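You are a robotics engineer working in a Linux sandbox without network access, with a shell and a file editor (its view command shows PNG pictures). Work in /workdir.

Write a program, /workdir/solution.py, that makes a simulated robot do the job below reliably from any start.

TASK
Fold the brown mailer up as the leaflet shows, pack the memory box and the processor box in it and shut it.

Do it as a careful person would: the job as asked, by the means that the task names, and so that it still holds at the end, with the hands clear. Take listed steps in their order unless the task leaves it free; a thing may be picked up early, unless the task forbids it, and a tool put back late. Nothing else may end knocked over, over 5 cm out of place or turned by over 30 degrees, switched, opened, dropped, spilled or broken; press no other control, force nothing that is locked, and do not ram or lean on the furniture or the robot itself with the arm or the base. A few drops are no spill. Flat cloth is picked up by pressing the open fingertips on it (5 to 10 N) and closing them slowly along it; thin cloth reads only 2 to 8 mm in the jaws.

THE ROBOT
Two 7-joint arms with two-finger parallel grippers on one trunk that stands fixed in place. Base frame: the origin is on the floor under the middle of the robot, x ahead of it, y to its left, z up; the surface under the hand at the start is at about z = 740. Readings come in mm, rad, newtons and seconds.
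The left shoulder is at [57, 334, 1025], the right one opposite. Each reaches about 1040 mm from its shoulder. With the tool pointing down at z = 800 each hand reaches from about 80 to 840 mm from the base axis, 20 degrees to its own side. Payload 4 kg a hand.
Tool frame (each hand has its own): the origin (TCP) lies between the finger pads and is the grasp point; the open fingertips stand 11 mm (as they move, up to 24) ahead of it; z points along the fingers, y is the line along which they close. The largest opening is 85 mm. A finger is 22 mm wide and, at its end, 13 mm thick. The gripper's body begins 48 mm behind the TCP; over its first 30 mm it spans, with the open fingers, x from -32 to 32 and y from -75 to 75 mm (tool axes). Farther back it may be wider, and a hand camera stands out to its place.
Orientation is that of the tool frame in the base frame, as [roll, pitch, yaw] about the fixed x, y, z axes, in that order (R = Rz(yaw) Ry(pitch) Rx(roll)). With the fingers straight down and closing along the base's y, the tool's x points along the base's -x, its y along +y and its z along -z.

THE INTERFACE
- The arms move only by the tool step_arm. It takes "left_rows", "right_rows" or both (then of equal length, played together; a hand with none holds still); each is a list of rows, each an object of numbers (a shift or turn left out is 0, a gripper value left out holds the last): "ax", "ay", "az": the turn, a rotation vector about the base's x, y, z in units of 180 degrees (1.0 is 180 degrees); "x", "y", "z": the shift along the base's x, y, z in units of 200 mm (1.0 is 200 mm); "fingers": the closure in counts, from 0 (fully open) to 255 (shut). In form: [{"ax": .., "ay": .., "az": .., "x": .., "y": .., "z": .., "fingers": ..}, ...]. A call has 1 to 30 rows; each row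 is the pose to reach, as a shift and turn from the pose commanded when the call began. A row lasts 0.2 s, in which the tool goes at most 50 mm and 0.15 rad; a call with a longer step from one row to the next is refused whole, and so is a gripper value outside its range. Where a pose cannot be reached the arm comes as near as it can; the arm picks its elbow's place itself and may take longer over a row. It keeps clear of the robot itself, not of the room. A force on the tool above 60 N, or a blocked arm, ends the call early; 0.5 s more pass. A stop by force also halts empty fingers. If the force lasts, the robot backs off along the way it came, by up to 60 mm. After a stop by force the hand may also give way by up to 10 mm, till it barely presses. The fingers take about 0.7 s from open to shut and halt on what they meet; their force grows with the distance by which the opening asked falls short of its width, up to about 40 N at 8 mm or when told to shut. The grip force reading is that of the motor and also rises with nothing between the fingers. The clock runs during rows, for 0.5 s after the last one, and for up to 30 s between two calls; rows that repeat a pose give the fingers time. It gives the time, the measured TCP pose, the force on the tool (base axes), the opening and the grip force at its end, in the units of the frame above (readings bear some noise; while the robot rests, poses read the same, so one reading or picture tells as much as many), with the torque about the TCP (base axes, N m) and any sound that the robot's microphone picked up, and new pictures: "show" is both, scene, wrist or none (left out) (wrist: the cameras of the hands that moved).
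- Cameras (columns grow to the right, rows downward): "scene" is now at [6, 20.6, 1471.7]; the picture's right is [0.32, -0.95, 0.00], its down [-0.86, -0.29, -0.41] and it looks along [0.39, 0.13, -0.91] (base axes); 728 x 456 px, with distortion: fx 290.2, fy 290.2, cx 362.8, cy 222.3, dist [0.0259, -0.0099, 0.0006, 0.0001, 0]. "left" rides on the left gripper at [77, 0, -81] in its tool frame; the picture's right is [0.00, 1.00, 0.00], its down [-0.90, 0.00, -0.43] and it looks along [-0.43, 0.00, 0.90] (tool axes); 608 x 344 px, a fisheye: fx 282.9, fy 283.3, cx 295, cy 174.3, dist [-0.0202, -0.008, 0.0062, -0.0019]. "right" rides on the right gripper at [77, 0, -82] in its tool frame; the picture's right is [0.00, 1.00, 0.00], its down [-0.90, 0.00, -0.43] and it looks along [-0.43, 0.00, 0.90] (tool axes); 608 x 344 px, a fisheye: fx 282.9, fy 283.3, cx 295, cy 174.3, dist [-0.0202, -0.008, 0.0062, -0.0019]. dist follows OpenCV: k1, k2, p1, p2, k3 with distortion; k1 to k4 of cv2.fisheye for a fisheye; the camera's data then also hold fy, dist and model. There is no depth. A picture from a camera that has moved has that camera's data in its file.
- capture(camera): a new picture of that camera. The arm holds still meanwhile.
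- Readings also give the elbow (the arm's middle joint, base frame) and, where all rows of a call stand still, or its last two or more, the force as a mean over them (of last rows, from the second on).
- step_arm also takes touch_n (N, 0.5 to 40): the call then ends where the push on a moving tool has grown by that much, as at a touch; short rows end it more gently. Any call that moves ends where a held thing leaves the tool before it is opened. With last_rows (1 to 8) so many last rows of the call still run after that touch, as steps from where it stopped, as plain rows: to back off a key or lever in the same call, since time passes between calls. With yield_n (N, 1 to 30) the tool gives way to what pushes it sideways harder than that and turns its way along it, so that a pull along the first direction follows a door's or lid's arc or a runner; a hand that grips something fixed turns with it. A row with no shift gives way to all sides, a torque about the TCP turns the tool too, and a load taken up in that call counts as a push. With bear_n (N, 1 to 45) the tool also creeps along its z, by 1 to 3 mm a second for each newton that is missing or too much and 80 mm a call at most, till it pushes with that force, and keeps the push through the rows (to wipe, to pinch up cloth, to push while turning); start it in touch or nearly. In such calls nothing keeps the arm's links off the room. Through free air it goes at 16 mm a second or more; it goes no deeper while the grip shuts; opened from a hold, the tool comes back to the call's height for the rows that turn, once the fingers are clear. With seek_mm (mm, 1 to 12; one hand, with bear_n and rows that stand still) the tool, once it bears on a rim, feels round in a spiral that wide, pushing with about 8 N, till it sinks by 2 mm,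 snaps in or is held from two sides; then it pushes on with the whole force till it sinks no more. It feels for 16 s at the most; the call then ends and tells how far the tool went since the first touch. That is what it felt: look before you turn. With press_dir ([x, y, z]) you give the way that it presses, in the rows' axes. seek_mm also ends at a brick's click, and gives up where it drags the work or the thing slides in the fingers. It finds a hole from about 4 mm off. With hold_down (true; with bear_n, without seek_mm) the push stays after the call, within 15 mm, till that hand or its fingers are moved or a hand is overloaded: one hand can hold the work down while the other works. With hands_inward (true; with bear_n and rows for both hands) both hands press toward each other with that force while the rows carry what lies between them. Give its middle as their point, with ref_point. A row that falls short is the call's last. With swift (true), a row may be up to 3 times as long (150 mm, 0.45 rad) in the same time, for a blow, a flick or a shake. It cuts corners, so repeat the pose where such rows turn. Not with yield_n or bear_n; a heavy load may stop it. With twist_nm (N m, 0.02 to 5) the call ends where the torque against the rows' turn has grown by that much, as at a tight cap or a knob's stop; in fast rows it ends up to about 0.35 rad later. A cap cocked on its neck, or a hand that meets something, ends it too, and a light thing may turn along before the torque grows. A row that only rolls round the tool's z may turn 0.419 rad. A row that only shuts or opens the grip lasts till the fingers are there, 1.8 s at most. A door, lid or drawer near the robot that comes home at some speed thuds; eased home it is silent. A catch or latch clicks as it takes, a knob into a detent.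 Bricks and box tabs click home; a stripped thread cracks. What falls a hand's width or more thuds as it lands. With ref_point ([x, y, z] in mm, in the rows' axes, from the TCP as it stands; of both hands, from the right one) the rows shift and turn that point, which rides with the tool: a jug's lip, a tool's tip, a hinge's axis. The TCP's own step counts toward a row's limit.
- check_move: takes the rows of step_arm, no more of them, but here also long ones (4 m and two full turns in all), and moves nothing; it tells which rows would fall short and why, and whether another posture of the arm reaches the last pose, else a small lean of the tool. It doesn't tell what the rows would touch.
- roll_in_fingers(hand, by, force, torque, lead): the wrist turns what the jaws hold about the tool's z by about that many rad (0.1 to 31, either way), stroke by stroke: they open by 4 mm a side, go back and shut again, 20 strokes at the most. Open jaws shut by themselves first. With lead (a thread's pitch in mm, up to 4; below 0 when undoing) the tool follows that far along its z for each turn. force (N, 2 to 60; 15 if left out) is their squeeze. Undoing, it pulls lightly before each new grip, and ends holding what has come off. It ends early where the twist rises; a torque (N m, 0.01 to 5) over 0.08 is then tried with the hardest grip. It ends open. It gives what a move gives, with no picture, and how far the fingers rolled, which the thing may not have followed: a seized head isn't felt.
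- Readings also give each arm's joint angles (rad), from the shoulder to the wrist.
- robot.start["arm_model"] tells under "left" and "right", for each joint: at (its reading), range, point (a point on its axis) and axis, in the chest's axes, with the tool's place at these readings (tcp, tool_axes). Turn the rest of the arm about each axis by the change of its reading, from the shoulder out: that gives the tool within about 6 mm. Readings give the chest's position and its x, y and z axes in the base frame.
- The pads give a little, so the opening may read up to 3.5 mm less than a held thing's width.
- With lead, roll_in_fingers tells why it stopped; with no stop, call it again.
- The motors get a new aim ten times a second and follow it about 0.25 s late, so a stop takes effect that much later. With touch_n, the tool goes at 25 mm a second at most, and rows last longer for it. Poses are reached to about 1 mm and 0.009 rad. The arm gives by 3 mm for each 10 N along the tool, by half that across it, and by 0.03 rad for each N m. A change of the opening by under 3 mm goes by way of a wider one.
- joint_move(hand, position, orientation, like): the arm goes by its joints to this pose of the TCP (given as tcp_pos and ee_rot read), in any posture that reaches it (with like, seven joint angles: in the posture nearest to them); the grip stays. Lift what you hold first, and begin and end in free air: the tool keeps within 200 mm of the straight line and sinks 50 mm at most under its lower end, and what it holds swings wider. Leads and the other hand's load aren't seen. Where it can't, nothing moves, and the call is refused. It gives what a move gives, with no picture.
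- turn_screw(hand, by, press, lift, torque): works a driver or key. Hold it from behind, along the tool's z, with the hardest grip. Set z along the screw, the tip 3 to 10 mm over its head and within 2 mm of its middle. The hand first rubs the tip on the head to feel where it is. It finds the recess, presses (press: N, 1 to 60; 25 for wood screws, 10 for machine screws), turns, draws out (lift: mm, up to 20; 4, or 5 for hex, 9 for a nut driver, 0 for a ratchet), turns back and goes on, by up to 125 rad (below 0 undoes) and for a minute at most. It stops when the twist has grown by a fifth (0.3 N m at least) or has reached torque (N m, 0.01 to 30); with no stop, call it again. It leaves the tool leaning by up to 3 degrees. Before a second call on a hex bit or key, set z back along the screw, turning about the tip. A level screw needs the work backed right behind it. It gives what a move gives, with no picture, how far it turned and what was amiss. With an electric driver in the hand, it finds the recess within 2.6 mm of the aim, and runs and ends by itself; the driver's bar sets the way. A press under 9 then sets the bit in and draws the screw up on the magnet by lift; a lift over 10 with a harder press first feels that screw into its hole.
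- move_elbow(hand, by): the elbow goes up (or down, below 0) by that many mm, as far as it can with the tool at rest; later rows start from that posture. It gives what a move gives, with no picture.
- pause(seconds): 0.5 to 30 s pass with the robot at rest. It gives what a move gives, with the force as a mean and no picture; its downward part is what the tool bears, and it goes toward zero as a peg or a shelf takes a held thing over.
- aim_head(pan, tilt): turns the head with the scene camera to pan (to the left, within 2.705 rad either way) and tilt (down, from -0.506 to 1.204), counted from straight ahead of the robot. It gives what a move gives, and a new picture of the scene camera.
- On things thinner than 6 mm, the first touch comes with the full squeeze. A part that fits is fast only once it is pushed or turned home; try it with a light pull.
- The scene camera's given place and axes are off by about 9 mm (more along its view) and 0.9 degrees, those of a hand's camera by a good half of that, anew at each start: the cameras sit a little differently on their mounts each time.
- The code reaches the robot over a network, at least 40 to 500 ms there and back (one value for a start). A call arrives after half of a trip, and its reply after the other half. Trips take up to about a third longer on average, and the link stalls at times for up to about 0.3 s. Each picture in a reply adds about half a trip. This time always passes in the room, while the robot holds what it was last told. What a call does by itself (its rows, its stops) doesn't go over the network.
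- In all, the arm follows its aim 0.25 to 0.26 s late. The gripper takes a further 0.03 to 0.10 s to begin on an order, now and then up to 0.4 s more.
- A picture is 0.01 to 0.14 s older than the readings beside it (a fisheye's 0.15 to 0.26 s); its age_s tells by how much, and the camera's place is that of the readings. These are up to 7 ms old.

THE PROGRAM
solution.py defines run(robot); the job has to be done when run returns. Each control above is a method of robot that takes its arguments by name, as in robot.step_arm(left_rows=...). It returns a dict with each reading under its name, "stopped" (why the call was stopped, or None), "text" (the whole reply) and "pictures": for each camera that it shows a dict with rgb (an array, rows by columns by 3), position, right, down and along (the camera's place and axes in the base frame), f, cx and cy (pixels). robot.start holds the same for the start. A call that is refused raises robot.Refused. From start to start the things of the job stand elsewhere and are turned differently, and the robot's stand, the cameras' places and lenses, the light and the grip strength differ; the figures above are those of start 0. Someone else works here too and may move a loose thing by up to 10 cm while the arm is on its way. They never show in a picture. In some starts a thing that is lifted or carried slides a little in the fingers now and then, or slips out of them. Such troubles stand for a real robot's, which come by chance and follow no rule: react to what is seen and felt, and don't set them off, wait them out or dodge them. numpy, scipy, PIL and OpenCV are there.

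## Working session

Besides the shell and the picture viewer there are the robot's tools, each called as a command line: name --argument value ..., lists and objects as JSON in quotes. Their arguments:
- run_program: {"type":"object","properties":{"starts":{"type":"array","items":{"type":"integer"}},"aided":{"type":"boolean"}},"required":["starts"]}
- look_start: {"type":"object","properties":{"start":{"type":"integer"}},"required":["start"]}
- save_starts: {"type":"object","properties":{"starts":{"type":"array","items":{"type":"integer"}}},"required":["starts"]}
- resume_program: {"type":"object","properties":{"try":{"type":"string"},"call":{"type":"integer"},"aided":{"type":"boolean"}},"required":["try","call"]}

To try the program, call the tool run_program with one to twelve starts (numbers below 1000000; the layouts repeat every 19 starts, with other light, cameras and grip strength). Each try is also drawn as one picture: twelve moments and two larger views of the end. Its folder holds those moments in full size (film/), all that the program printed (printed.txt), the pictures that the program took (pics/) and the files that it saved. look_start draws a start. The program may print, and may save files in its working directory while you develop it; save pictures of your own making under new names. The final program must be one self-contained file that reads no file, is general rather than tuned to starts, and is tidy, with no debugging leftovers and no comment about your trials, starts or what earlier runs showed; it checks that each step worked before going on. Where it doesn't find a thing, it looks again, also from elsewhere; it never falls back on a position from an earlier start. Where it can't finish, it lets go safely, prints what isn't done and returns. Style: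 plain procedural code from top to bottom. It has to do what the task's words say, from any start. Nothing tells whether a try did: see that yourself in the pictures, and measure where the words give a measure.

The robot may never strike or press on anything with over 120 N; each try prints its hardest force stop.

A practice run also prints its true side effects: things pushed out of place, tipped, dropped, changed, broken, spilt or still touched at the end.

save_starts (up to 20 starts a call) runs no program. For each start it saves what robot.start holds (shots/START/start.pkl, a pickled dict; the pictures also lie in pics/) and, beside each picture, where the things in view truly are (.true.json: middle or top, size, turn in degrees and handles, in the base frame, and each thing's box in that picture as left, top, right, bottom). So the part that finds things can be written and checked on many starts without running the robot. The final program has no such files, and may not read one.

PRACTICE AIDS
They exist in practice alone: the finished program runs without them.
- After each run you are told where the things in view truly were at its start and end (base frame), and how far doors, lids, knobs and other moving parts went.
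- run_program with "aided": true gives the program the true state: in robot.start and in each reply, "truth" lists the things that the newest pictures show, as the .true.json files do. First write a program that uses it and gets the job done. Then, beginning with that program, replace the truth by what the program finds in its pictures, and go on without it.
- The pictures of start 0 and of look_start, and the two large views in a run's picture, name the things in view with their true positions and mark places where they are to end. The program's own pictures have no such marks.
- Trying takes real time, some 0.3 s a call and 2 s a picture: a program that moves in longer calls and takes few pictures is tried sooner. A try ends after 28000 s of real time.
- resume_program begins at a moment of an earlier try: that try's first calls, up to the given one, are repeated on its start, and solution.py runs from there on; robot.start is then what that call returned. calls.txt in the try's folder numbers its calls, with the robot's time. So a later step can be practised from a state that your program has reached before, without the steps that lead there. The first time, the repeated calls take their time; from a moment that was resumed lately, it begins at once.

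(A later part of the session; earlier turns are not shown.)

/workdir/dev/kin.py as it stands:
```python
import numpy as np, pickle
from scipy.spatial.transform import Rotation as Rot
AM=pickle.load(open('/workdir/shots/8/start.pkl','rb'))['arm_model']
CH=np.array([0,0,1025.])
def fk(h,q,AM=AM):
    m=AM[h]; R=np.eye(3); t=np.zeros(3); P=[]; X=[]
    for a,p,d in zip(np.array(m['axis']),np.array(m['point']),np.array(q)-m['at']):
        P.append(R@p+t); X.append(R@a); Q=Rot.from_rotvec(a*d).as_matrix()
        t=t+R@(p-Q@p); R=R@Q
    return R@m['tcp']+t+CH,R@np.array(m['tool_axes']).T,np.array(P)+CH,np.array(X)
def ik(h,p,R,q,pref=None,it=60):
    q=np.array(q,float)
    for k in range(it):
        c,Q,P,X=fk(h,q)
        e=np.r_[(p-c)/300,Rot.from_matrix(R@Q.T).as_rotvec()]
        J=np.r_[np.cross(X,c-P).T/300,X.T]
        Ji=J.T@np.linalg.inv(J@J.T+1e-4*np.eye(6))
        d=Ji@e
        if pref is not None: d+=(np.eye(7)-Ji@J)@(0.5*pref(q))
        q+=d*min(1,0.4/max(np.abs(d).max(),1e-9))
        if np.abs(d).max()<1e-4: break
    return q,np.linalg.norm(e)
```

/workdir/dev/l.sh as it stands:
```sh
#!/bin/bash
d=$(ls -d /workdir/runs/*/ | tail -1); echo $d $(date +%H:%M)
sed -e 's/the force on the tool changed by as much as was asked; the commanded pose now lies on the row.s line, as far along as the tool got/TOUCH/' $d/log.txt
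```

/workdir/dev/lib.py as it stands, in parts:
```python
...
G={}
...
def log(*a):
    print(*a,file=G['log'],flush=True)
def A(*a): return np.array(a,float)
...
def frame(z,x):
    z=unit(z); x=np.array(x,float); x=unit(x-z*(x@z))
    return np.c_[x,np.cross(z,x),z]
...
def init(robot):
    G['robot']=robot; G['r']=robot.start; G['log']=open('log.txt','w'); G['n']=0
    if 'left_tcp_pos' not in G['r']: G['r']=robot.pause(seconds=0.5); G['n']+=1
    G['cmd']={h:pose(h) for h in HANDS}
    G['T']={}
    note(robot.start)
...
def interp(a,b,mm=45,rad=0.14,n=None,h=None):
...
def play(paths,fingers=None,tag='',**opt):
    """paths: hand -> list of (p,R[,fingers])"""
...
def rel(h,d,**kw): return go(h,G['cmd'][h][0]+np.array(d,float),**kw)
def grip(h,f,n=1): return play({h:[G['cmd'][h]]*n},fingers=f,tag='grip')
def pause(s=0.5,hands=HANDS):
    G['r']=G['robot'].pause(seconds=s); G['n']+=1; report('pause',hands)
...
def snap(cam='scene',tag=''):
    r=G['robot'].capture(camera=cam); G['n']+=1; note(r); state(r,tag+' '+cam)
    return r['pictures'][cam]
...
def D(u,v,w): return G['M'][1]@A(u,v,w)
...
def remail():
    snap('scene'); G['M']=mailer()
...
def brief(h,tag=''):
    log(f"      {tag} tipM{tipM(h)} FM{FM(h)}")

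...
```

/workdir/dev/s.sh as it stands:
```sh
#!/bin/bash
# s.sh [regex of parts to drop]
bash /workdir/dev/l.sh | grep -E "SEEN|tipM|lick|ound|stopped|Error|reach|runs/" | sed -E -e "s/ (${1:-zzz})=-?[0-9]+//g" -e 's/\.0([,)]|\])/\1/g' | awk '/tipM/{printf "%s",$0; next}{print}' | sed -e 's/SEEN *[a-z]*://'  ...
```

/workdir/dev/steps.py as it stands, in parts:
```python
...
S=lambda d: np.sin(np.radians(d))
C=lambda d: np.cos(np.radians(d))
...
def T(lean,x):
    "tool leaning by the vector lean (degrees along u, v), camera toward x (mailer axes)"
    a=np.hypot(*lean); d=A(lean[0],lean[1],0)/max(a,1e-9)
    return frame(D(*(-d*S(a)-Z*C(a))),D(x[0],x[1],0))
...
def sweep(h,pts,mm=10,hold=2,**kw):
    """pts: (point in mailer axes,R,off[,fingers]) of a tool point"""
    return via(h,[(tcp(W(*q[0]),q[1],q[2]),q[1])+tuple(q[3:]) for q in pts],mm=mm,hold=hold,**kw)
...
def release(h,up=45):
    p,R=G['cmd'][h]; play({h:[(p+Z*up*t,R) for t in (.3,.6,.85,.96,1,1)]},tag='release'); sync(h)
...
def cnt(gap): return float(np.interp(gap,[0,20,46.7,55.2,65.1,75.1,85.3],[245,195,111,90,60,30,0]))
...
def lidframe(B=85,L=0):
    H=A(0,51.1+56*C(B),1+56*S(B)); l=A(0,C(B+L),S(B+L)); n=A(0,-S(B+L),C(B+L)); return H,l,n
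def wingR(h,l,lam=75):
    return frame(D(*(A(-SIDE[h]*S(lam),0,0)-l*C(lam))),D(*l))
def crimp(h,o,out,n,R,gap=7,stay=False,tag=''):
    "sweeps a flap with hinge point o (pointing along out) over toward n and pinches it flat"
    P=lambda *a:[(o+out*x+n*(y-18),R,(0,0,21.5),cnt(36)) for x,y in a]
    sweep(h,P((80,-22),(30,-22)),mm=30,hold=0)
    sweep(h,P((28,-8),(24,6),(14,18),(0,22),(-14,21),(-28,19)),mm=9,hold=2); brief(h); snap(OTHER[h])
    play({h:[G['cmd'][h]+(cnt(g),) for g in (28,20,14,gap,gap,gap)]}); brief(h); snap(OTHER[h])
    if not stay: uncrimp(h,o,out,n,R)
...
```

resume_program --try "063_start10" --call 229 --aided true

```text
start 10: the program ran to its end; ended at 499 s after 35 calls; force stops 0; side effects: none; picture: runs/065_start10/film.png
truly, at the start (base frame, mm): brown mailer middle [455.0, -89.0, 741.0], turned 176.0 degrees; memory box middle [321.0, 141.0, 748.0], turned -135.0 degrees; brown mailer inside top [454.0, -93.0, 742.0], turned 176.0 degrees; processor box middle [457.0, 129.0, 748.0], turned -18.0 degrees; key switch middle [439.0, 274.0, 756.0], turned -90.0 degrees; key switch middle [439.0, 316.0, 756.0], turned -90.0 degrees; small knob middle [483.0, 402.0, 748.0], turned -90.0 degrees; key switch middle [395.0, 274.0, 756.0], turned -90.0 degrees; key switch middle [395.0, 316.0, 756.0], turned -90.0 degrees; rubber stamp middle [635.0, 115.0, 779.0], turned -100.0 degrees; leaflet middle [737.0, 460.0, 873.0], turned -90.0 degrees; switch holder middle [373.0, 295.0, 747.0], turned -90.0 degrees; small knob middle [483.0, 460.0, 748.0], turned -90.0 degrees; brown mailer lid middle [444.0, -245.0, 741.0], turned to -0.0 degrees (shut 90.0, open 0.0); key switch middle [351.0, 274.0, 756.0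], turned -90.0 degrees; key switch middle [351.0, 316.0, 756.0], turned -90.0 degrees
truly, at the end (base frame, mm): brown mailer middle [311.0, -162.0, 741.0], turned -86.0 degrees; memory box middle [321.0, 141.0, 748.0], turned -135.0 degrees; processor box middle [457.0, 129.0, 748.0], turned -18.0 degrees; brown mailer lid middle [320.0, -161.0, 826.0], turned to 52.8 degrees (shut 90.0, open 0.0); brown mailer tuck flap middle [270.0, -165.0, 832.0], turned to 101.5 degrees (shut 90.0, open 0.0); brown mailer left lid wing middle [302.0, -90.0, 810.0], turned to 102.9 degrees (shut 90.0, open 0.0); brown mailer right wall top middle [317.0, -246.0, 797.0], turned to 95.8 degrees (shut 90.0, open 0.0); brown mailer right lid wing middle [313.0, -235.0, 810.0], turned to 103.2 degrees (shut 90.0, open 0.0); brown mailer right front ear middle [286.0, -248.0, 769.0], turned to 89.4 degrees (shut 90.0, open 0.0); brown mailer left wall top middle [305.0, -79.0, 797.0], turned to 95.2 degrees (shut 90.0, open 0.0); brown mailer right outer wall middle [318.0, -248.0, 769.0], turned to 89.6 degrees (shut 90.0, open 0.0); brown mailer right inner wall middle [317.0, -243.0, 769.0], turned to 83.4 degrees (shut 90.0, open 0.0); brown mailer front wall middle [258.0, -166.0, 769.0], turned to 85.2 degrees (shut 90.0, open 0.0); brown mailer back wall middle [361.0, -158.0, 769.0], turned to 91.4 degrees (shut 90.0, open 0.0); brown mailer left inner wall middle [305.0, -81.0, 769.0], turned to 84.0 degrees (shut 90.0, open 0.0); brown mailer left outer wall middle [305.0, -76.0, 769.0], turned to 89.5 degrees (shut 90.0, open 0.0)
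truly, parts that move: brown mailer lid turns from 90 (shut) to 0 (open) degrees: -0 at the start, -1.7 to 91.8 on the way, 52.8 at the end; brown mailer left wall top turns from 90 (shut) to 0 (open) degrees: 96.9 at the start, 95.2 to 96.9 on the way, 95.2 at the end; brown mailer right wall top turns from 90 (shut) to 0 (open) degrees: 96.9 at the start, 95.5 to 96.9 on the way, 95.8 at the end; brown mailer right lid wing turns from 90 (shut) to 0 (open) degrees: -1 at the start, -1 to 172 on the way, 103.2 at the end; brown mailer left lid wing turns from 90 (shut) to 0 (open) degrees: 0.9 at the start, -1.3 to 172 on the way, 102.9 at the end; brown mailer left outer wall turns from 90 (shut) to 0 (open) degrees: 89.5 at the start, 89.5 to 89.5 on the way, 89.5 at the end; brown mailer left inner wall turns from 90 (shut) to 0 (open) degrees: 83.5 at the start, 83.5 to 84 on the way, 84 at the end; brown mailer left front ear turns from 90 (shut) to 0 (open) degrees: 89.4 at the start, 89.4 to 89.4 on the way, 89.4 at the end
```

```bash
cd /workdir && bash dev/s.sh 'Lfe|Lbe|Rfe|Rbe|Low|Lwt|Liw|Row|Rwt|Riw'; ls $(ls -d runs/*/ | tail -1)pics | grep png | tr '\n' ' '
```

```text
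/workdir/runs/065_start10/ 13:31
[1] ([327, -163, 741], -92, 0) B=85 Lid=-0 Tk=103 Lwg=172 Rwg=172
[6] ([328, -165, 741], -90, 0) B=85 Lid=-1 Tk=103 Lwg=172 Rwg=103
 tipM[ 76.8 -36.1 67.6] FM[ 0.8 -0.1 12. ][9] ([328, -165, 741], -90, 0) F=85 Lid=-1 Tk=103 Lwg=172 Rwg=103
[12] ([328, -165, 741], -90, 0) F=85 Lwg=103 Rwg=103
 tipM[ -3.6 92.2 137.6] FM[-2.1 0.4 4.6][14] ([330, -166, 741], -91, 0) F=85 B=85 Lid=2 Tk=103 Lwg=103 Rwg=103
 tipM[ -5.6 -6.2 114.9] FM[0.4 0.1 0.5][16] ([323, -163, 741], -87, 0) F=85 B=91 Lid=49 Tk=102 Lwg=103 Rwg=103
[19] ([323, -163, 741], -86, 0) F=85 B=91 Lid=49 Tk=102 Lwg=103 Rwg=103
 tipM[ -3.6 -13.3 102.8] FM[ 0.5 -1.4 0.5][21] ([320, -164, 741], -86, 0) F=85 B=91 Lid=58 Tk=102 Lwg=103 Rwg=103
 tipM[ -5.6 -19.1 90.2] FM[0.2 0.6 0.7][23] ([318, -162, 741], -86, 0) F=85 B=91 Lid=68 Tk=102 Lwg=103 Rwg=103
 tipM[ -4.4 -23.4 80.4] FM[-0.6 -0.2 -0.5][25] ([316, -163, 741], -86, 0) F=85 B=91 Lid=76 Tk=102 Lwg=103 Rwg=103
 tipM[ -4. -25. 71.5] FM[ 0. -0.2 1.8][27] ([315, -163, 741], -86, 0) F=85 B=91 Lid=83 Tk=102 Lwg=103 Rwg=103
[28] 490.1 L p[ 302.1 -143.8 819.7] e[0.1 0.4 0. ] a[-0.4 -0.2 -0.1] F[0.1 0.5 1.9] g0.3 stopped in row 9 (left hand): TOUCH
 tipM[ -5.3 -25.2 61.5] FM[-0.5 0.1 1.9][29] ([316, -162, 741], -87, 0) F=85 B=91 Lid=92 Tk=102 Lwg=103 Rwg=103
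[30] F=85 B=91 Lid=92 Tk=102 Rwg=103
[32] ([311, -162, 741], -86, 0) F=85 B=91 Lid=53 Tk=102 Lwg=103 Rwg=103
[34] ([311, -162, 741], -86, 0) F=85 B=91 Lid=53 Tk=102 Lwg=103 Rwg=103
[35] ([311, -162, 741], -86, 0) F=85 B=91 Lid=53 Tk=102 Lwg=103 Rwg=103
281_right.png 282_scene.png 287_scene.png 290_right.png 293_scene.png 295_scene.png 297_right.png 300_scene.png 302_right.png 304_right.png 306_right.png 308_right.png 310_scene.png 311_left.png 313_scene.png 315_scene.png 316_right.png 
```

```bash
cd /workdir && python3 dev/m.py -c 3 -s 1 297 304 308 310 311 316
```

```text
['297_right.png', '304_right.png', '308_right.png', '310_scene.png', '311_left.png', '316_right.png'] (2184, 912)
```

View /workdir/tmp/a.png

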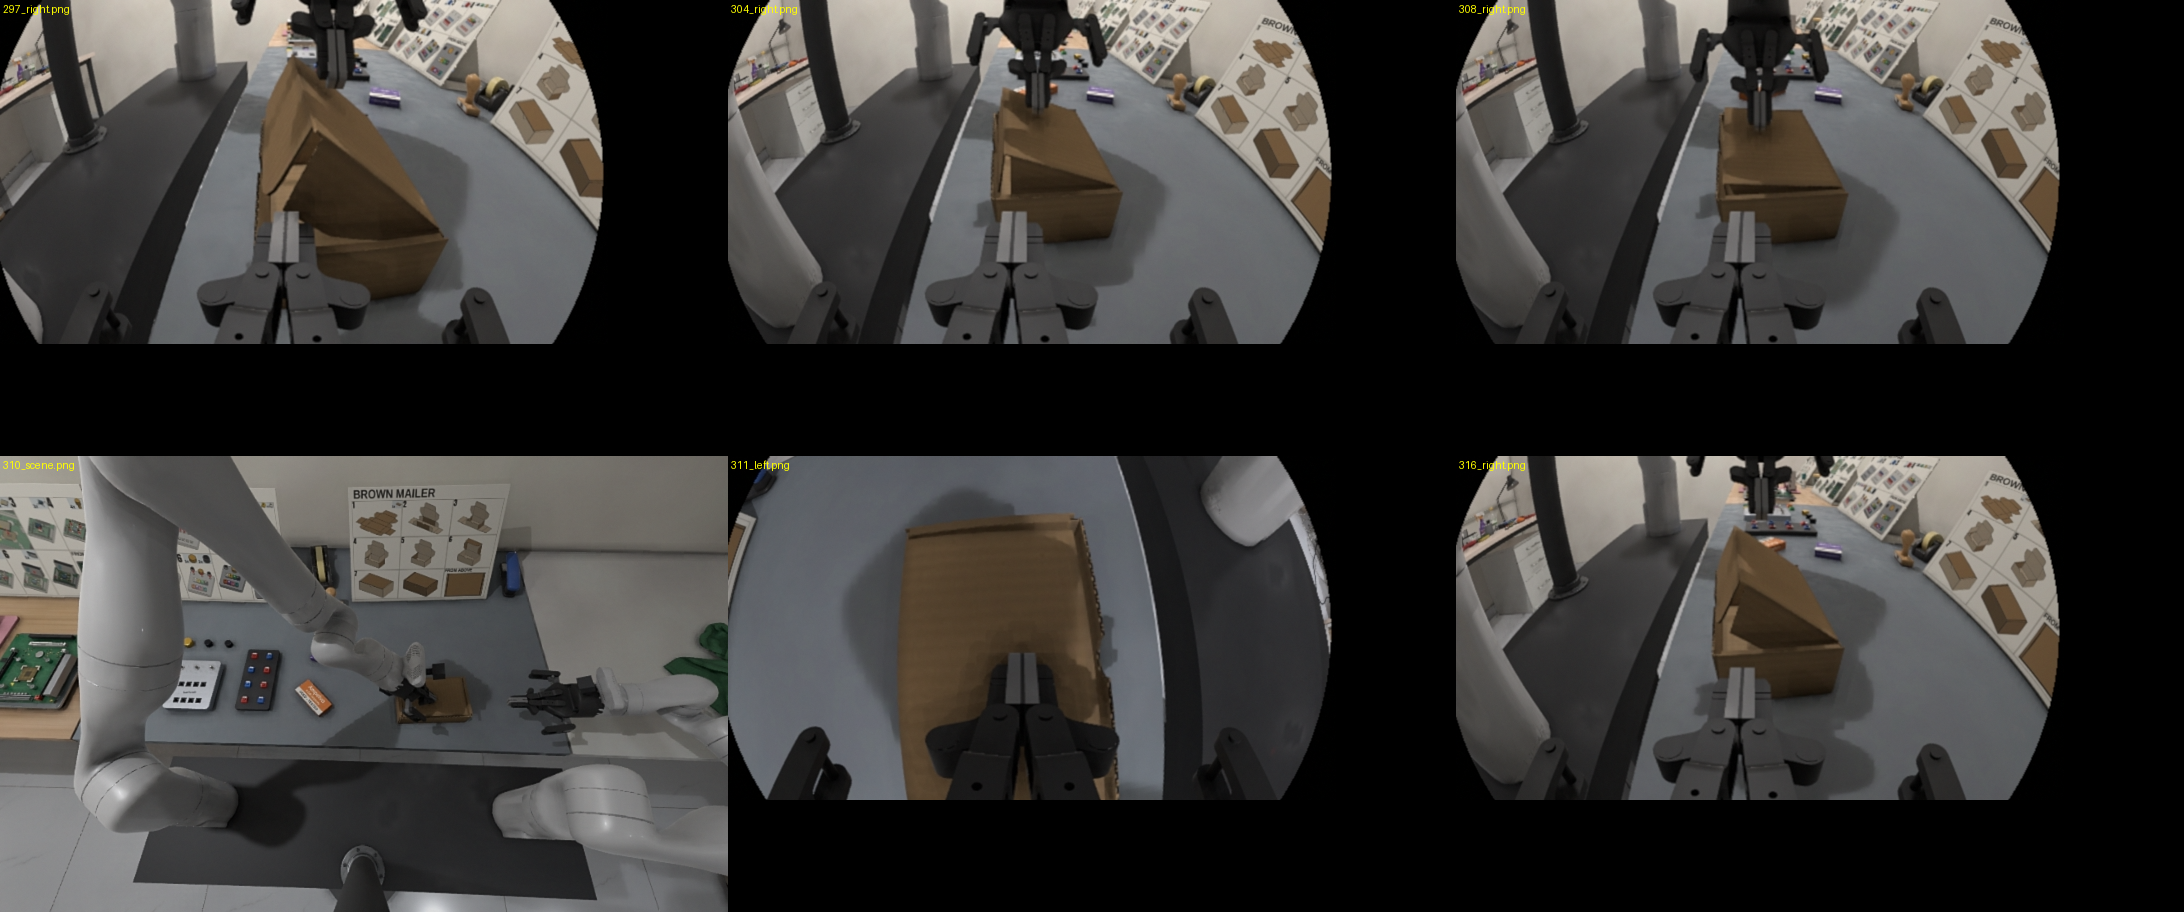

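```bash
cd /workdir && cat >> dev/steps.py <<'EOF'
def tipz(gap): return float(np.interp(gap,[0,20,36,57,70,85],[23.9,23.2,21.5,18.2,15.3,10.8]))
def vw(e): return A(0,-C(e),S(e))
def jaws(Ap,ydir,gap,lam=30,s=-1):
    "finger A's inner tip corner at Ap, the other finger gap away along ydir"
    b=A(0,ydir[2],-ydir[1]); b=b*np.sign(b[2]) if abs(b[2])>0.05 else b
    R=frame(D(*(-b*C(lam)-A(s,0,0)*S(lam))),D(-s,0,0))
    return (Ap+ydir*gap/2,R,(-11,0,tipz(gap)),cnt(gap))
def clamp(e,Tk,a=37,b=28,u=-10,up=0,H=A(0,53,57)):
    K=H+vw(e)*99.6+A(u,0,0); Ap=K-vw(e)*a+vw(e+90)*1; Bp=K+vw(e-Tk)*b+vw(e-Tk+90)*1
    g=np.linalg.norm(Bp-Ap); y=(Bp-Ap)/g
    return jaws(Ap+A(0,y[2],-y[1])*up,y,g)
EOF
cat > solution.py <<'EOF'
import sys; sys.path.insert(0,'/workdir/dev')
from steps import *
def run(robot):
    init(robot); remail()
    H,l,n=lidframe(); U=A(1,0,0)
    RL,RR=wingR('left',l),wingR('right',l)
    o=H+l*30-U*77.5
    sweep('left',[(o-U*90+l*20-n*0,RL,CEN,cnt(40)),(o-U*55+l*15,RL,CEN),(o+U*14,RL,CEN)],mm=25); grip('left',255)
    w=H+l*60+U*77.5; K=H+l*99.6
    sweep('right',[(A(170,80,200),RR,CEN)],mm=40,hold=0)
    crimp('right',w,U,n,RR,gap=12)
    fd=lambda t:l*C(t)+n*S(t); fn=lambda t:n*C(t)-l*S(t)
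    side=lambda t,u,off=0,b=33:(K+fd(t)*b+fn(t)*off+U*u,wingR('right',fd(t),88),CEN)
    RF=frame(D(*-l),D(-1,0,0))
    sweep('right',[(K+U*130-n*30+l*60,RR,CEN,255),(K+U*10-n*35+l*70,RF,CEN),(K+U*10-n*25+l*35,RF,CEN)],mm=40,hold=0)
    sweep('right',[(K+U*10+l*x+n*y,RF,CEN) for x,y in ((30,-5),(24,10),(12,22),(2,26),(-5,25))]); brief('right'); snap('left')
    sweep('right',[(K+U*10+l*x+n*y,RF,CEN) for x,y in ((20,20),(60,10))],mm=20); snap('left')
    t=55
    sweep('right',[side(t,150,-20)+(cnt(40),),side(t,110),side(t,52)],mm=30); snap('left'); grip('right',255); snap('left')
    grip('left',cnt(36)); sweep('left',[(o-U*70+l*20,RL,CEN)],mm=25,hold=0)
    wl=H+l*60-U*77.5
    crimp('left',wl,-U,n,RL,gap=12)
    grip('right',cnt(40)); sweep('right',[side(t,120)],mm=25,hold=0); snap()
    R=T((80,0),(-1,0))
    sweep('right',[((150,-36,100),R,NX,255),((80,-36,75),R,NX),((80,-36,61),R,NX)],mm=25)
    play({'right':[G['cmd']['right']]*5},bear_n=25,hold_down=True,press_dir=[0,0,-1],tag='hold'); brief('right'); snap('right')
    log('CLAMP',G['n'])
    sweep('left',[clamp(100,40,u=-140,up=50),clamp(100,40,up=50),clamp(100,40,up=10)],mm=30); snap('right')
    for seq in (((92,42),(84,46),(75,52)),((68,62),(61,75),(54,88)),((47,98),(40,104),(33,105)),((27,105),(21,104))):
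        sweep('left',[clamp(*q) for q in seq],mm=10); brief('left'); snap('right'); snap('scene')
    release('right',25); rel('right',D(80,0,10)); snap()
    Hh=A(-10,53,57); ap=lambda e,d:Hh+vw(e)*d+vw(e+90)
    sweep('left',[jaws(ap(20,62.6),vw(-18),48),jaws(ap(18,62.6),vw(-5),56),jaws(ap(16,64),vw(10),60)],mm=8); brief('left'); snap('right')
    sweep('left',[jaws(ap(10,68),vw(12),50),jaws(ap(4,74),vw(12),40)],mm=6); brief('left'); snap('right')
    rel('left',[0,0,-20],mm=2,touch_n=8); brief('left'); snap(); snap('right'); pause(5)
    rel('left',[0,0,80],mm=8); snap(); pause(20); snap(); snap('right')
EOF
```

```text
(no output)
```

resume_program --try "060_start10" --call 201 --aided true

```text
start 10: the program crashed; ended at 466 s after 38 calls; force stops 0; side effects: mailer right roll is still touched; picture: runs/066_start10/film.png
truly, at the start (base frame, mm): brown mailer middle [455.0, -89.0, 741.0], turned 176.0 degrees; memory box middle [321.0, 141.0, 748.0], turned -135.0 degrees; brown mailer inside top [454.0, -93.0, 742.0], turned 176.0 degrees; processor box middle [457.0, 129.0, 748.0], turned -18.0 degrees; key switch middle [439.0, 274.0, 756.0], turned -90.0 degrees; key switch middle [439.0, 316.0, 756.0], turned -90.0 degrees; small knob middle [483.0, 402.0, 748.0], turned -90.0 degrees; key switch middle [395.0, 274.0, 756.0], turned -90.0 degrees; key switch middle [395.0, 316.0, 756.0], turned -90.0 degrees; rubber stamp middle [635.0, 115.0, 779.0], turned -100.0 degrees; leaflet middle [737.0, 460.0, 873.0], turned -90.0 degrees; switch holder middle [373.0, 295.0, 747.0], turned -90.0 degrees; small knob middle [483.0, 460.0, 748.0], turned -90.0 degrees; brown mailer lid middle [444.0, -245.0, 741.0], turned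 to -0.0 degrees (shut 90.0, open 0.0); key switch middle [351.0, 274.0, 756.0], turned -90.0 degrees; key switch middle [351.0, 316.0, 756.0], turned -90.0 degrees
truly, at the end (base frame, mm): brown mailer middle [332.0, -165.0, 741.0], turned -91.0 degrees; memory box middle [321.0, 141.0, 748.0], turned -135.0 degrees; brown mailer inside top [336.0, -165.0, 742.0], turned -91.0 degrees; processor box middle [457.0, 129.0, 748.0], turned -18.0 degrees; brown mailer right front ear middle [299.0, -248.0, 769.0], turned to 90.2 degrees (shut 90.0, open 0.0); brown mailer right wall top middle [330.0, -248.0, 797.0], turned to 95.9 degrees (shut 90.0, open 0.0); brown mailer right outer wall middle [330.0, -250.0, 769.0], turned to 90.5 degrees (shut 90.0, open 0.0); brown mailer right inner wall middle [330.0, -245.0, 769.0], turned to 83.5 degrees (shut 90.0, open 0.0); brown mailer right lid wing middle [368.0, -242.0, 849.0], turned to 92.9 degrees (shut 90.0, open 0.0); brown mailer tuck flap middle [375.0, -166.0, 914.0], turned to 50.0 degrees (shut 90.0, open 0.0); brown mailer lid middle [390.0, -166.0, 847.0], turned to 1.4 degrees (shut 90.0, open 0.0); brown mailer left lid wing middle [371.0, -90.0, 849.0], turned to 93.7 degrees (shut 90.0, open 0.0); brown mailer front wall middle [278.0, -164.0, 768.0], turned to 85.2 degrees (shut 90.0, open 0.0); brown mailer back wall middle [385.0, -166.0, 769.0], turned to 85.2 degrees (shut 90.0, open 0.0); brown mailer left back ear middle [364.0, -82.0, 769.0], turned to 89.4 degrees (shut 90.0, open 0.0); brown mailer left wall top middle [333.0, -81.0, 797.0], turned to 95.5 degrees (shut 90.0, open 0.0)
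truly, parts that move: brown mailer lid turns from 90 (shut) to 0 (open) degrees: -0 at the start, -0.4 to 2.9 on the way, 1.4 at the end; brown mailer left wall top turns from 90 (shut) to 0 (open) degrees: 96.9 at the start, 95.5 to 96.9 on the way, 95.5 at the end; brown mailer right wall top turns from 90 (shut) to 0 (open) degrees: 96.9 at the start, 95.5 to 96.9 on the way, 95.9 at the end; brown mailer right lid wing turns from 90 (shut) to 0 (open) degrees: -1 at the start, -1 to 169.9 on the way, 92.9 at the end; brown mailer left lid wing turns from 90 (shut) to 0 (open) degrees: 0.9 at the start, -0.6 to 170.7 on the way, 93.7 at the end; brown mailer left outer wall turns from 90 (shut) to 0 (open) degrees: 89.5 at the start, 89.5 to 89.5 on the way, 89.5 at the end; brown mailer left inner wall turns from 90 (shut) to 0 (open) degrees: 83.5 at the start, 83.5 to 83.8 on the way, 83.8 at the end; brown mailer left front ear turns from 90 (shut) to 0 (open) degrees: 89.4 at the start, 89.4 to 89.4 on the way, 89.4 at the end
Traceback (most recent call last):
  File "solution.py", line 28, in run
    sweep('left',[clamp(100,40,u=-140,up=50),clamp(100,40,up=50),clamp(100,40,up=10)],mm=30); snap('right')
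    ~~~~~^^^^^^^^^^^^^^^^^^^^^^^^^^^^^^^^^^^^^^^^^^^^^^^^^^^^^^^^^^^^^^^^^^^^^^^^^^^^^^^^^^^
  File "/workdir/dev/steps.py", line 16, in sweep
    return via(h,[(tcp(W(*q[0]),q[1],q[2]),q[1])+tuple(q[3:]) for q in pts],mm=mm,hold=hold,**kw)
  File "/workdir/dev/lib.py", line 111, in via
    return play({h:path+[path[-1]]*hold},**kw)
  File "/workdir/dev/lib.py", line 98, in play
    if not G.get('lax'): raise RuntimeError('reach: '+extra(r))
                         ^^^^^^^^^^^^^^^^^^^^^^^^^^^^^^^^^^^^^^
RuntimeError: reach: left hand out of reach, approached as far as the arm can: row 16 (row 16: joint 6 at its end (1 is at the shoulder); short by 18.0 mm and 0.0 rad)
```

```bash
cd /workdir && bash dev/s.sh 'Lfe|Lbe|Rfe|Rbe|Low|Lwt|Liw|Row|Rwt|Riw'; grep CLAMP $(ls -d runs/*/ | tail -1)log.txt; ls $(ls -d runs/*/ | tail -1)pics | grep png | tr '\n' ' '
```

```text
/workdir/runs/066_start10/ 13:36
[1] ([327, -165, 741], -91, 0) Lwg=1 Rwg=-1
 tipM[ 46.1 59.7 113.6] FM[ 0.4 -1.3 0.6][7] ([325, -165, 741], -91, 0) B=85 Lid=-0 Tk=-4 Lwg=-0 Rwg=152
 tipM[ 46. 60.1 113.6] FM[-0.3 -1.4 -0.4][9] ([326, -165, 741], -90, 0) B=85 Lid=-0 Tk=-4 Lwg=-1 Rwg=170
[12] ([325, -165, 741], -91, 0) B=85 Lid=-0 Tk=-4 Lwg=-0 Rwg=93
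 tipM[ 9.4 40.4 155.9] FM[-0. 1.5 5.2][15] ([323, -164, 741], -92, 1) F=85 B=85 Lid=1 Tk=99 Lwg=1 Rwg=93
[17] ([325, -164, 741], -91, 0) F=85 B=85 Lid=-0 Tk=50 Lwg=0 Rwg=93
[19] ([325, -164, 741], -91, 0) B=85 Lid=-0 Tk=50 Lwg=0 Rwg=93
[21] ([325, -165, 742], -91, 0) B=85 Lid=-0 Tk=55 Lwg=-0 Rwg=93
 tipM[-46.1 62.9 115.4] FM[ 0.6 -1.1 -0.3][26] ([329, -165, 741], -91, 0) B=85 Lid=1 Tk=54 Lwg=154 Rwg=93
 tipM[-45.9 62.1 115.5] FM[ 0. -0.9 0.7][28] ([333, -165, 741], -91, 0) B=85 Lid=3 Tk=52 Lwg=171 Rwg=93
[31] ([332, -165, 741], -91, 0) Lid=3 Tk=52 Lwg=94 Rwg=93
[34] ([332, -165, 741], -91, 0) Lid=1 Tk=50 Lwg=94 Rwg=93
 tipM[ 80.2 -37.9 68. ] FM[ 4.3 2.5 25.2][37] ([332, -165, 741], -91, 0) F=85 B=85 Lwg=94 Rwg=93
[38] 465.9 L p[ 456.4 -112.3 899. ] e[38.2 45.3 6.1] a[-0.3 0. 0.3] F[ 0.2 -0.4 -0.2] g62.5 left hand out of reach, approached as far as the arm can: row 16 (row 16: joint 6 at its end (1 is at the shoulder); short by 18.0 mm and 0.0 rad)
CLAMP 37
251_scene.png 257_left.png 259_left.png 262_scene.png 265_left.png 267_left.png 269_left.png 271_left.png 277_right.png 279_right.png 282_scene.png 285_scene.png 288_right.png 
```

```bash
cd /workdir && sed -i 's/def jaws(Ap,ydir,gap,lam=30/def jaws(Ap,ydir,gap,lam=55/; s/def clamp(e,Tk,a=37,b=28,u=-10/def clamp(e,Tk,a=37,b=28,u=-20/' dev/steps.py && cat > solution.py <<'EOF'
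import sys; sys.path.insert(0,'/workdir/dev')
from steps import *
def run(robot):
    init(robot); remail()
    sweep('left',[clamp(100,40,u=-140,up=30),clamp(100,40,up=30),clamp(100,40,up=10)],mm=30); snap('right')
    for seq in (((92,42),(84,46),(75,52)),((68,62),(61,75),(54,88)),((47,98),(40,104),(33,105)),((27,105),(21,104))):
        sweep('left',[clamp(*q) for q in seq],mm=10); brief('left'); snap('right'); snap('scene')
    release('right',25); rel('right',D(80,0,10)); snap()
    Hh=A(-20,53,57); ap=lambda e,d:Hh+vw(e)*d+vw(e+90)
    sweep('left',[jaws(ap(20,62.6),vw(-18),48),jaws(ap(18,62.6),vw(-5),56),jaws(ap(16,64),vw(10),60)],mm=8); brief('left'); snap('right')
    sweep('left',[jaws(ap(10,68),vw(12),50),jaws(ap(4,74),vw(12),40)],mm=6); brief('left'); snap('right')
    rel('left',[0,0,-20],mm=2,touch_n=8); brief('left'); snap(); snap('right'); pause(5)
    rel('left',[0,0,80],mm=8); snap(); pause(20); snap(); snap('right')
EOF
```

```text
(no output)
```

resume_program --try "066_start10" --call 238 --aided true

```text
start 10: the program ran to its end; ended at 516 s after 31 calls; force stops 0; side effects: none; picture: runs/067_start10/film.png
truly, at the start (base frame, mm): brown mailer middle [455.0, -89.0, 741.0], turned 176.0 degrees; memory box middle [321.0, 141.0, 748.0], turned -135.0 degrees; brown mailer inside top [454.0, -93.0, 742.0], turned 176.0 degrees; processor box middle [457.0, 129.0, 748.0], turned -18.0 degrees; key switch middle [439.0, 274.0, 756.0], turned -90.0 degrees; key switch middle [439.0, 316.0, 756.0], turned -90.0 degrees; small knob middle [483.0, 402.0, 748.0], turned -90.0 degrees; key switch middle [395.0, 274.0, 756.0], turned -90.0 degrees; key switch middle [395.0, 316.0, 756.0], turned -90.0 degrees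; rubber stamp middle [635.0, 115.0, 779.0], turned -100.0 degrees; leaflet middle [737.0, 460.0, 873.0], turned -90.0 degrees; switch holder middle [373.0, 295.0, 747.0], turned -90.0 degrees; small knob middle [483.0, 460.0, 748.0], turned -90.0 degrees; brown mailer lid middle [444.0, -245.0, 741.0], turned to -0.0 degrees (shut 90.0, open 0.0); key switch middle [351.0, 274.0, 756.0], turned -90.0 degrees; key switch middle [351.0, 316.0, 756.0], turned -90.0 degrees
truly, at the end (base frame, mm): brown mailer middle [320.0, -165.0, 741.0], turned -90.0 degrees; memory box middle [321.0, 141.0, 748.0], turned -135.0 degrees; processor box middle [457.0, 129.0, 748.0], turned -18.0 degrees; brown mailer lid middle [320.0, -165.0, 795.0], turned to 91.0 degrees (shut 90.0, open 0.0); brown mailer right wall top middle [320.0, -249.0, 797.0], turned to 95.9 degrees (shut 90.0, open 0.0); brown mailer left wall top middle [319.0, -82.0, 797.0], turned to 95.2 degrees (shut 90.0, open 0.0); brown mailer right front ear middle [289.0, -249.0, 769.0], turned to 89.4 degrees (shut 90.0, open 0.0); brown mailer right outer wall middle [320.0, -251.0, 769.0], turned to 89.6 degrees (shut 90.0, open 0.0); brown mailer right inner wall middle [320.0, -246.0, 769.0], turned to 83.4 degrees (shut 90.0, open 0.0); brown mailer right lid wing middle [319.0, -242.0, 774.0], turned to 92.9 degrees (shut 90.0, open 0.0); brown mailer left lid wing middle [319.0, -89.0, 774.0], turned to 93.7 degrees (shut 90.0, open 0.0); brown mailer right back ear middle [348.0, -249.0, 767.0], turned to 89.5 degrees (shut 90.0, open 0.0); brown mailer tuck flap middle [270.0, -166.0, 768.0], turned to 88.5 degrees (shut 90.0, open 0.0); brown mailer front wall middle [266.0, -166.0, 769.0], turned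 to 85.0 degrees (shut 90.0, open 0.0); brown mailer left inner wall middle [319.0, -85.0, 769.0], turned to 84.0 degrees (shut 90.0, open 0.0); brown mailer left outer wall middle [319.0, -79.0, 769.0], turned to 89.5 degrees (shut 90.0, open 0.0)
truly, parts that move: brown mailer lid turns from 90 (shut) to 0 (open) degrees: -0 at the start, -0.4 to 91 on the way, 91 at the end; brown mailer left wall top turns from 90 (shut) to 0 (open) degrees: 96.9 at the start, 95.2 to 96.9 on the way, 95.2 at the end; brown mailer right wall top turns from 90 (shut) to 0 (open) degrees: 96.9 at the start, 95.5 to 96.9 on the way, 95.9 at the end; brown mailer right lid wing turns from 90 (shut) to 0 (open) degrees: -1 at the start, -1 to 169.9 on the way, 92.9 at the end; brown mailer left lid wing turns from 90 (shut) to 0 (open) degrees: 0.9 at the start, -0.6 to 170.7 on the way, 93.7 at the end; brown mailer left outer wall turns from 90 (shut) to 0 (open) degrees: 89.5 at the start, 89.5 to 89.5 on the way, 89.5 at the end; brown mailer left inner wall turns from 90 (shut) to 0 (open) degrees: 83.5 at the start, 83.5 to 84 on the way, 84 at the end; brown mailer left front ear turns from 90 (shut) to 0 (open) degrees: 89.4 at the start, 89.4 to 89.4 on the way, 89.4 at the end
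```

```bash
cd /workdir && bash dev/s.sh 'Lfe|Lbe|Rfe|Rbe|Low|Lwt|Liw|Row|Rwt|Riw'; ls $(ls -d runs/*/ | tail -1)pics | grep png | tr '\n' ' '; python3 dev/m.py -c 3 -s 0.9 right
```

```text
/workdir/runs/067_start10/ 13:40
[1] ([332, -165, 741], -91, 0) F=85 Lwg=94 Rwg=93
[3] ([332, -165, 741], -91, 0) F=85 B=85 Lid=1 Tk=50 Lwg=94 Rwg=93
 tipM[ -7.2 23.7 146.4] FM[-0.1 0.2 0.7][5] ([331, -164, 741], -91, 0) F=85 B=90 Lid=12 Tk=56 Lwg=94 Rwg=93
[6] ([331, -164, 741], -91, 0) F=85 B=90 Lid=12 Tk=56 Lwg=94 Rwg=93
 tipM[ -8.1 -4.7 121.2] FM[-1.6 -0.3 1.6][8] ([331, -164, 741], -91, 0) F=85 Lid=31 Tk=95 Lwg=94 Rwg=93
[9] ([331, -164, 741], -91, 0) F=85 B=91 Lid=31 Tk=95 Lwg=94 Rwg=93
 tipM[-10.3 -20.5 95.5] FM[-0.1 -1.3 2.1][11] ([331, -164, 741], -91, 0) F=85 Lid=52 Tk=112 Lwg=94 Rwg=93
[12] ([331, -164, 741], -91, 0) F=85 Lid=52 Tk=112 Lwg=94 Rwg=93
 tipM[-10.7 -27.3 78.6] FM[-0.4 -1.2 1.3][14] ([331, -164, 741], -91, 0) F=85 Lid=66 Tk=111 Lwg=94 Rwg=93
[15] ([331, -164, 741], -91, 0) F=85 Lid=66 Tk=111 Lwg=94 Rwg=93
[18] ([331, -164, 741], -91, 0) F=85 B=91 Lid=66 Tk=111 Lwg=94 Rwg=93
 tipM[ -8.1 -36. 85.3] FM[-0.6 -1.2 -0.2][20] ([328, -166, 741], -90, 0) F=85 B=91 Lid=71 Tk=100 Lwg=94 Rwg=93
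 tipM[-10.8 -39.3 73.8] FM[-0.4 0.6 0.2][22] ([320, -165, 741], -90, 0) F=85 B=91 Lid=86 Tk=92 Lwg=94 Rwg=93
[23] 485.9 L p[ 296.3 -134. 822.4] e[ 0.2 -0.1 0. ] a[-0.1 -0.2 0.2] F[-0.6 -0.2 3.6] g40.7 stopped in row 8 (left hand): TOUCH
 tipM[-10.8 -39. 69. ] FM[ 0.2 -0.6 3.6][24] ([320, -166, 741], -90, 0) F=85 B=91 Lid=91 Tk=88 Lwg=94 Rwg=93
[25] ([320, -166, 741], -90, 0) F=85 B=91 Lid=91 Tk=88 Lwg=94 Rwg=93
[28] ([320, -165, 741], -90, 0) F=85 Lid=91 Tk=88 Lwg=94 Rwg=93
[30] ([320, -165, 741], -90, 0) F=85 Lid=91 Tk=88 Lwg=94 Rwg=93
[31] ([320, -165, 741], -90, 0) F=85 Lid=91 Tk=88 Lwg=94 Rwg=93
290_right.png 291_scene.png 293_right.png 295_right.png 296_scene.png 298_right.png 299_scene.png 301_right.png 302_scene.png 304_right.png 305_scene.png 308_scene.png 310_right.png 312_right.png 314_scene.png 315_right.png 318_scene.png 320_scene.png 321_right.png ['290_right.png', '293_right.png', '295_right.png', '298_right.png', '301_right.png', '304_right.png', '310_right.png', '312_right.png', '315_right.png', '321_right.png'] (1641, 1236)
```

View /workdir/tmp/a.png

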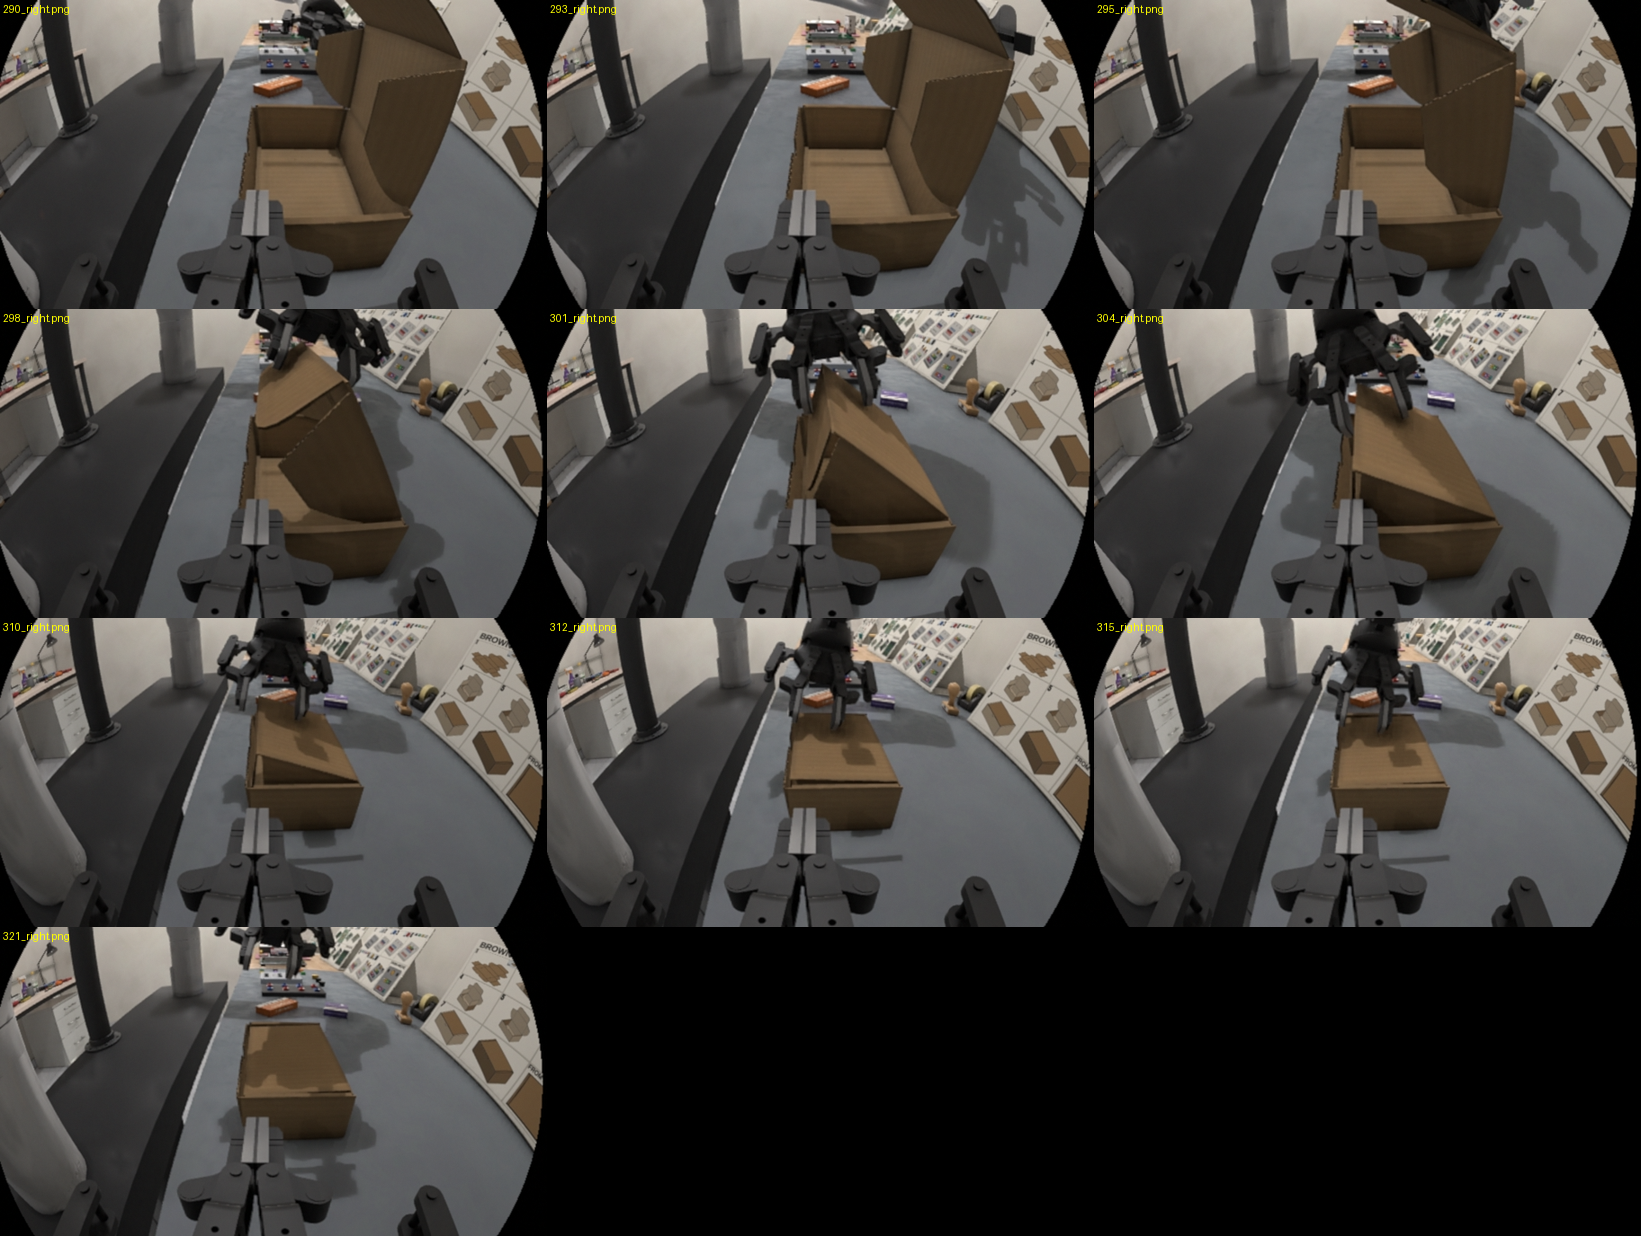

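```bash
cd /workdir && cp runs/066_start10/solution.py dev/x_wings.py && cp runs/067_start10/solution.py dev/x_close.py
cat runs/017_start10/solution.py; cat runs/023_start10/solution.py
```

```text
import sys; sys.path.insert(0,'/workdir/dev')
from steps import *
def run(robot):
    init(robot); G['M']=mailer()
    h,o='left','right'; U=35
    R=frame([0,0,-1],D(0,-1,0))
    Ro=frame(D(0,-0.45,-1),D(0,1,0))
    both(**{h:(tcp(W(U,-125,150),R),R),o:(tcp(W(U,38,150),Ro),Ro)},fingers=255)
    press(o,W(U,38,7),Ro)
    H=lift(h,(U,-106.3),(0,1),55,R); log(H)
    sweep(h,raise_pts(H,(0,1),55,R),hold=0); brief(h); snap('left')
    f=(-11,0,TIP)
    sweep(h,[((U,-72,38),R,f),((U-30,-51,38),R,f)]+[((U-60,-51+42*S(a),1+42*C(a)),R,f) for a in (25,45,55,62)],mm=7,hold=3); brief(h); snap('left')
    sweep(h,[((U-60,-51+42*S(a),1+44*C(a)),R,f) for a in (45,20,-15)]+[((U-60,-75,80),R,f)],mm=15); snap('left')
    unhold(o,80); snap('scene')
import sys; sys.path.insert(0,'/workdir/dev')
from steps import *
def run(robot):
    init(robot); G['M']=mailer()
    rel('left',[0,0,80]); rel('right',[0,-150,120])
    carry('left',-90,(330,-160))
    back_wall()
```

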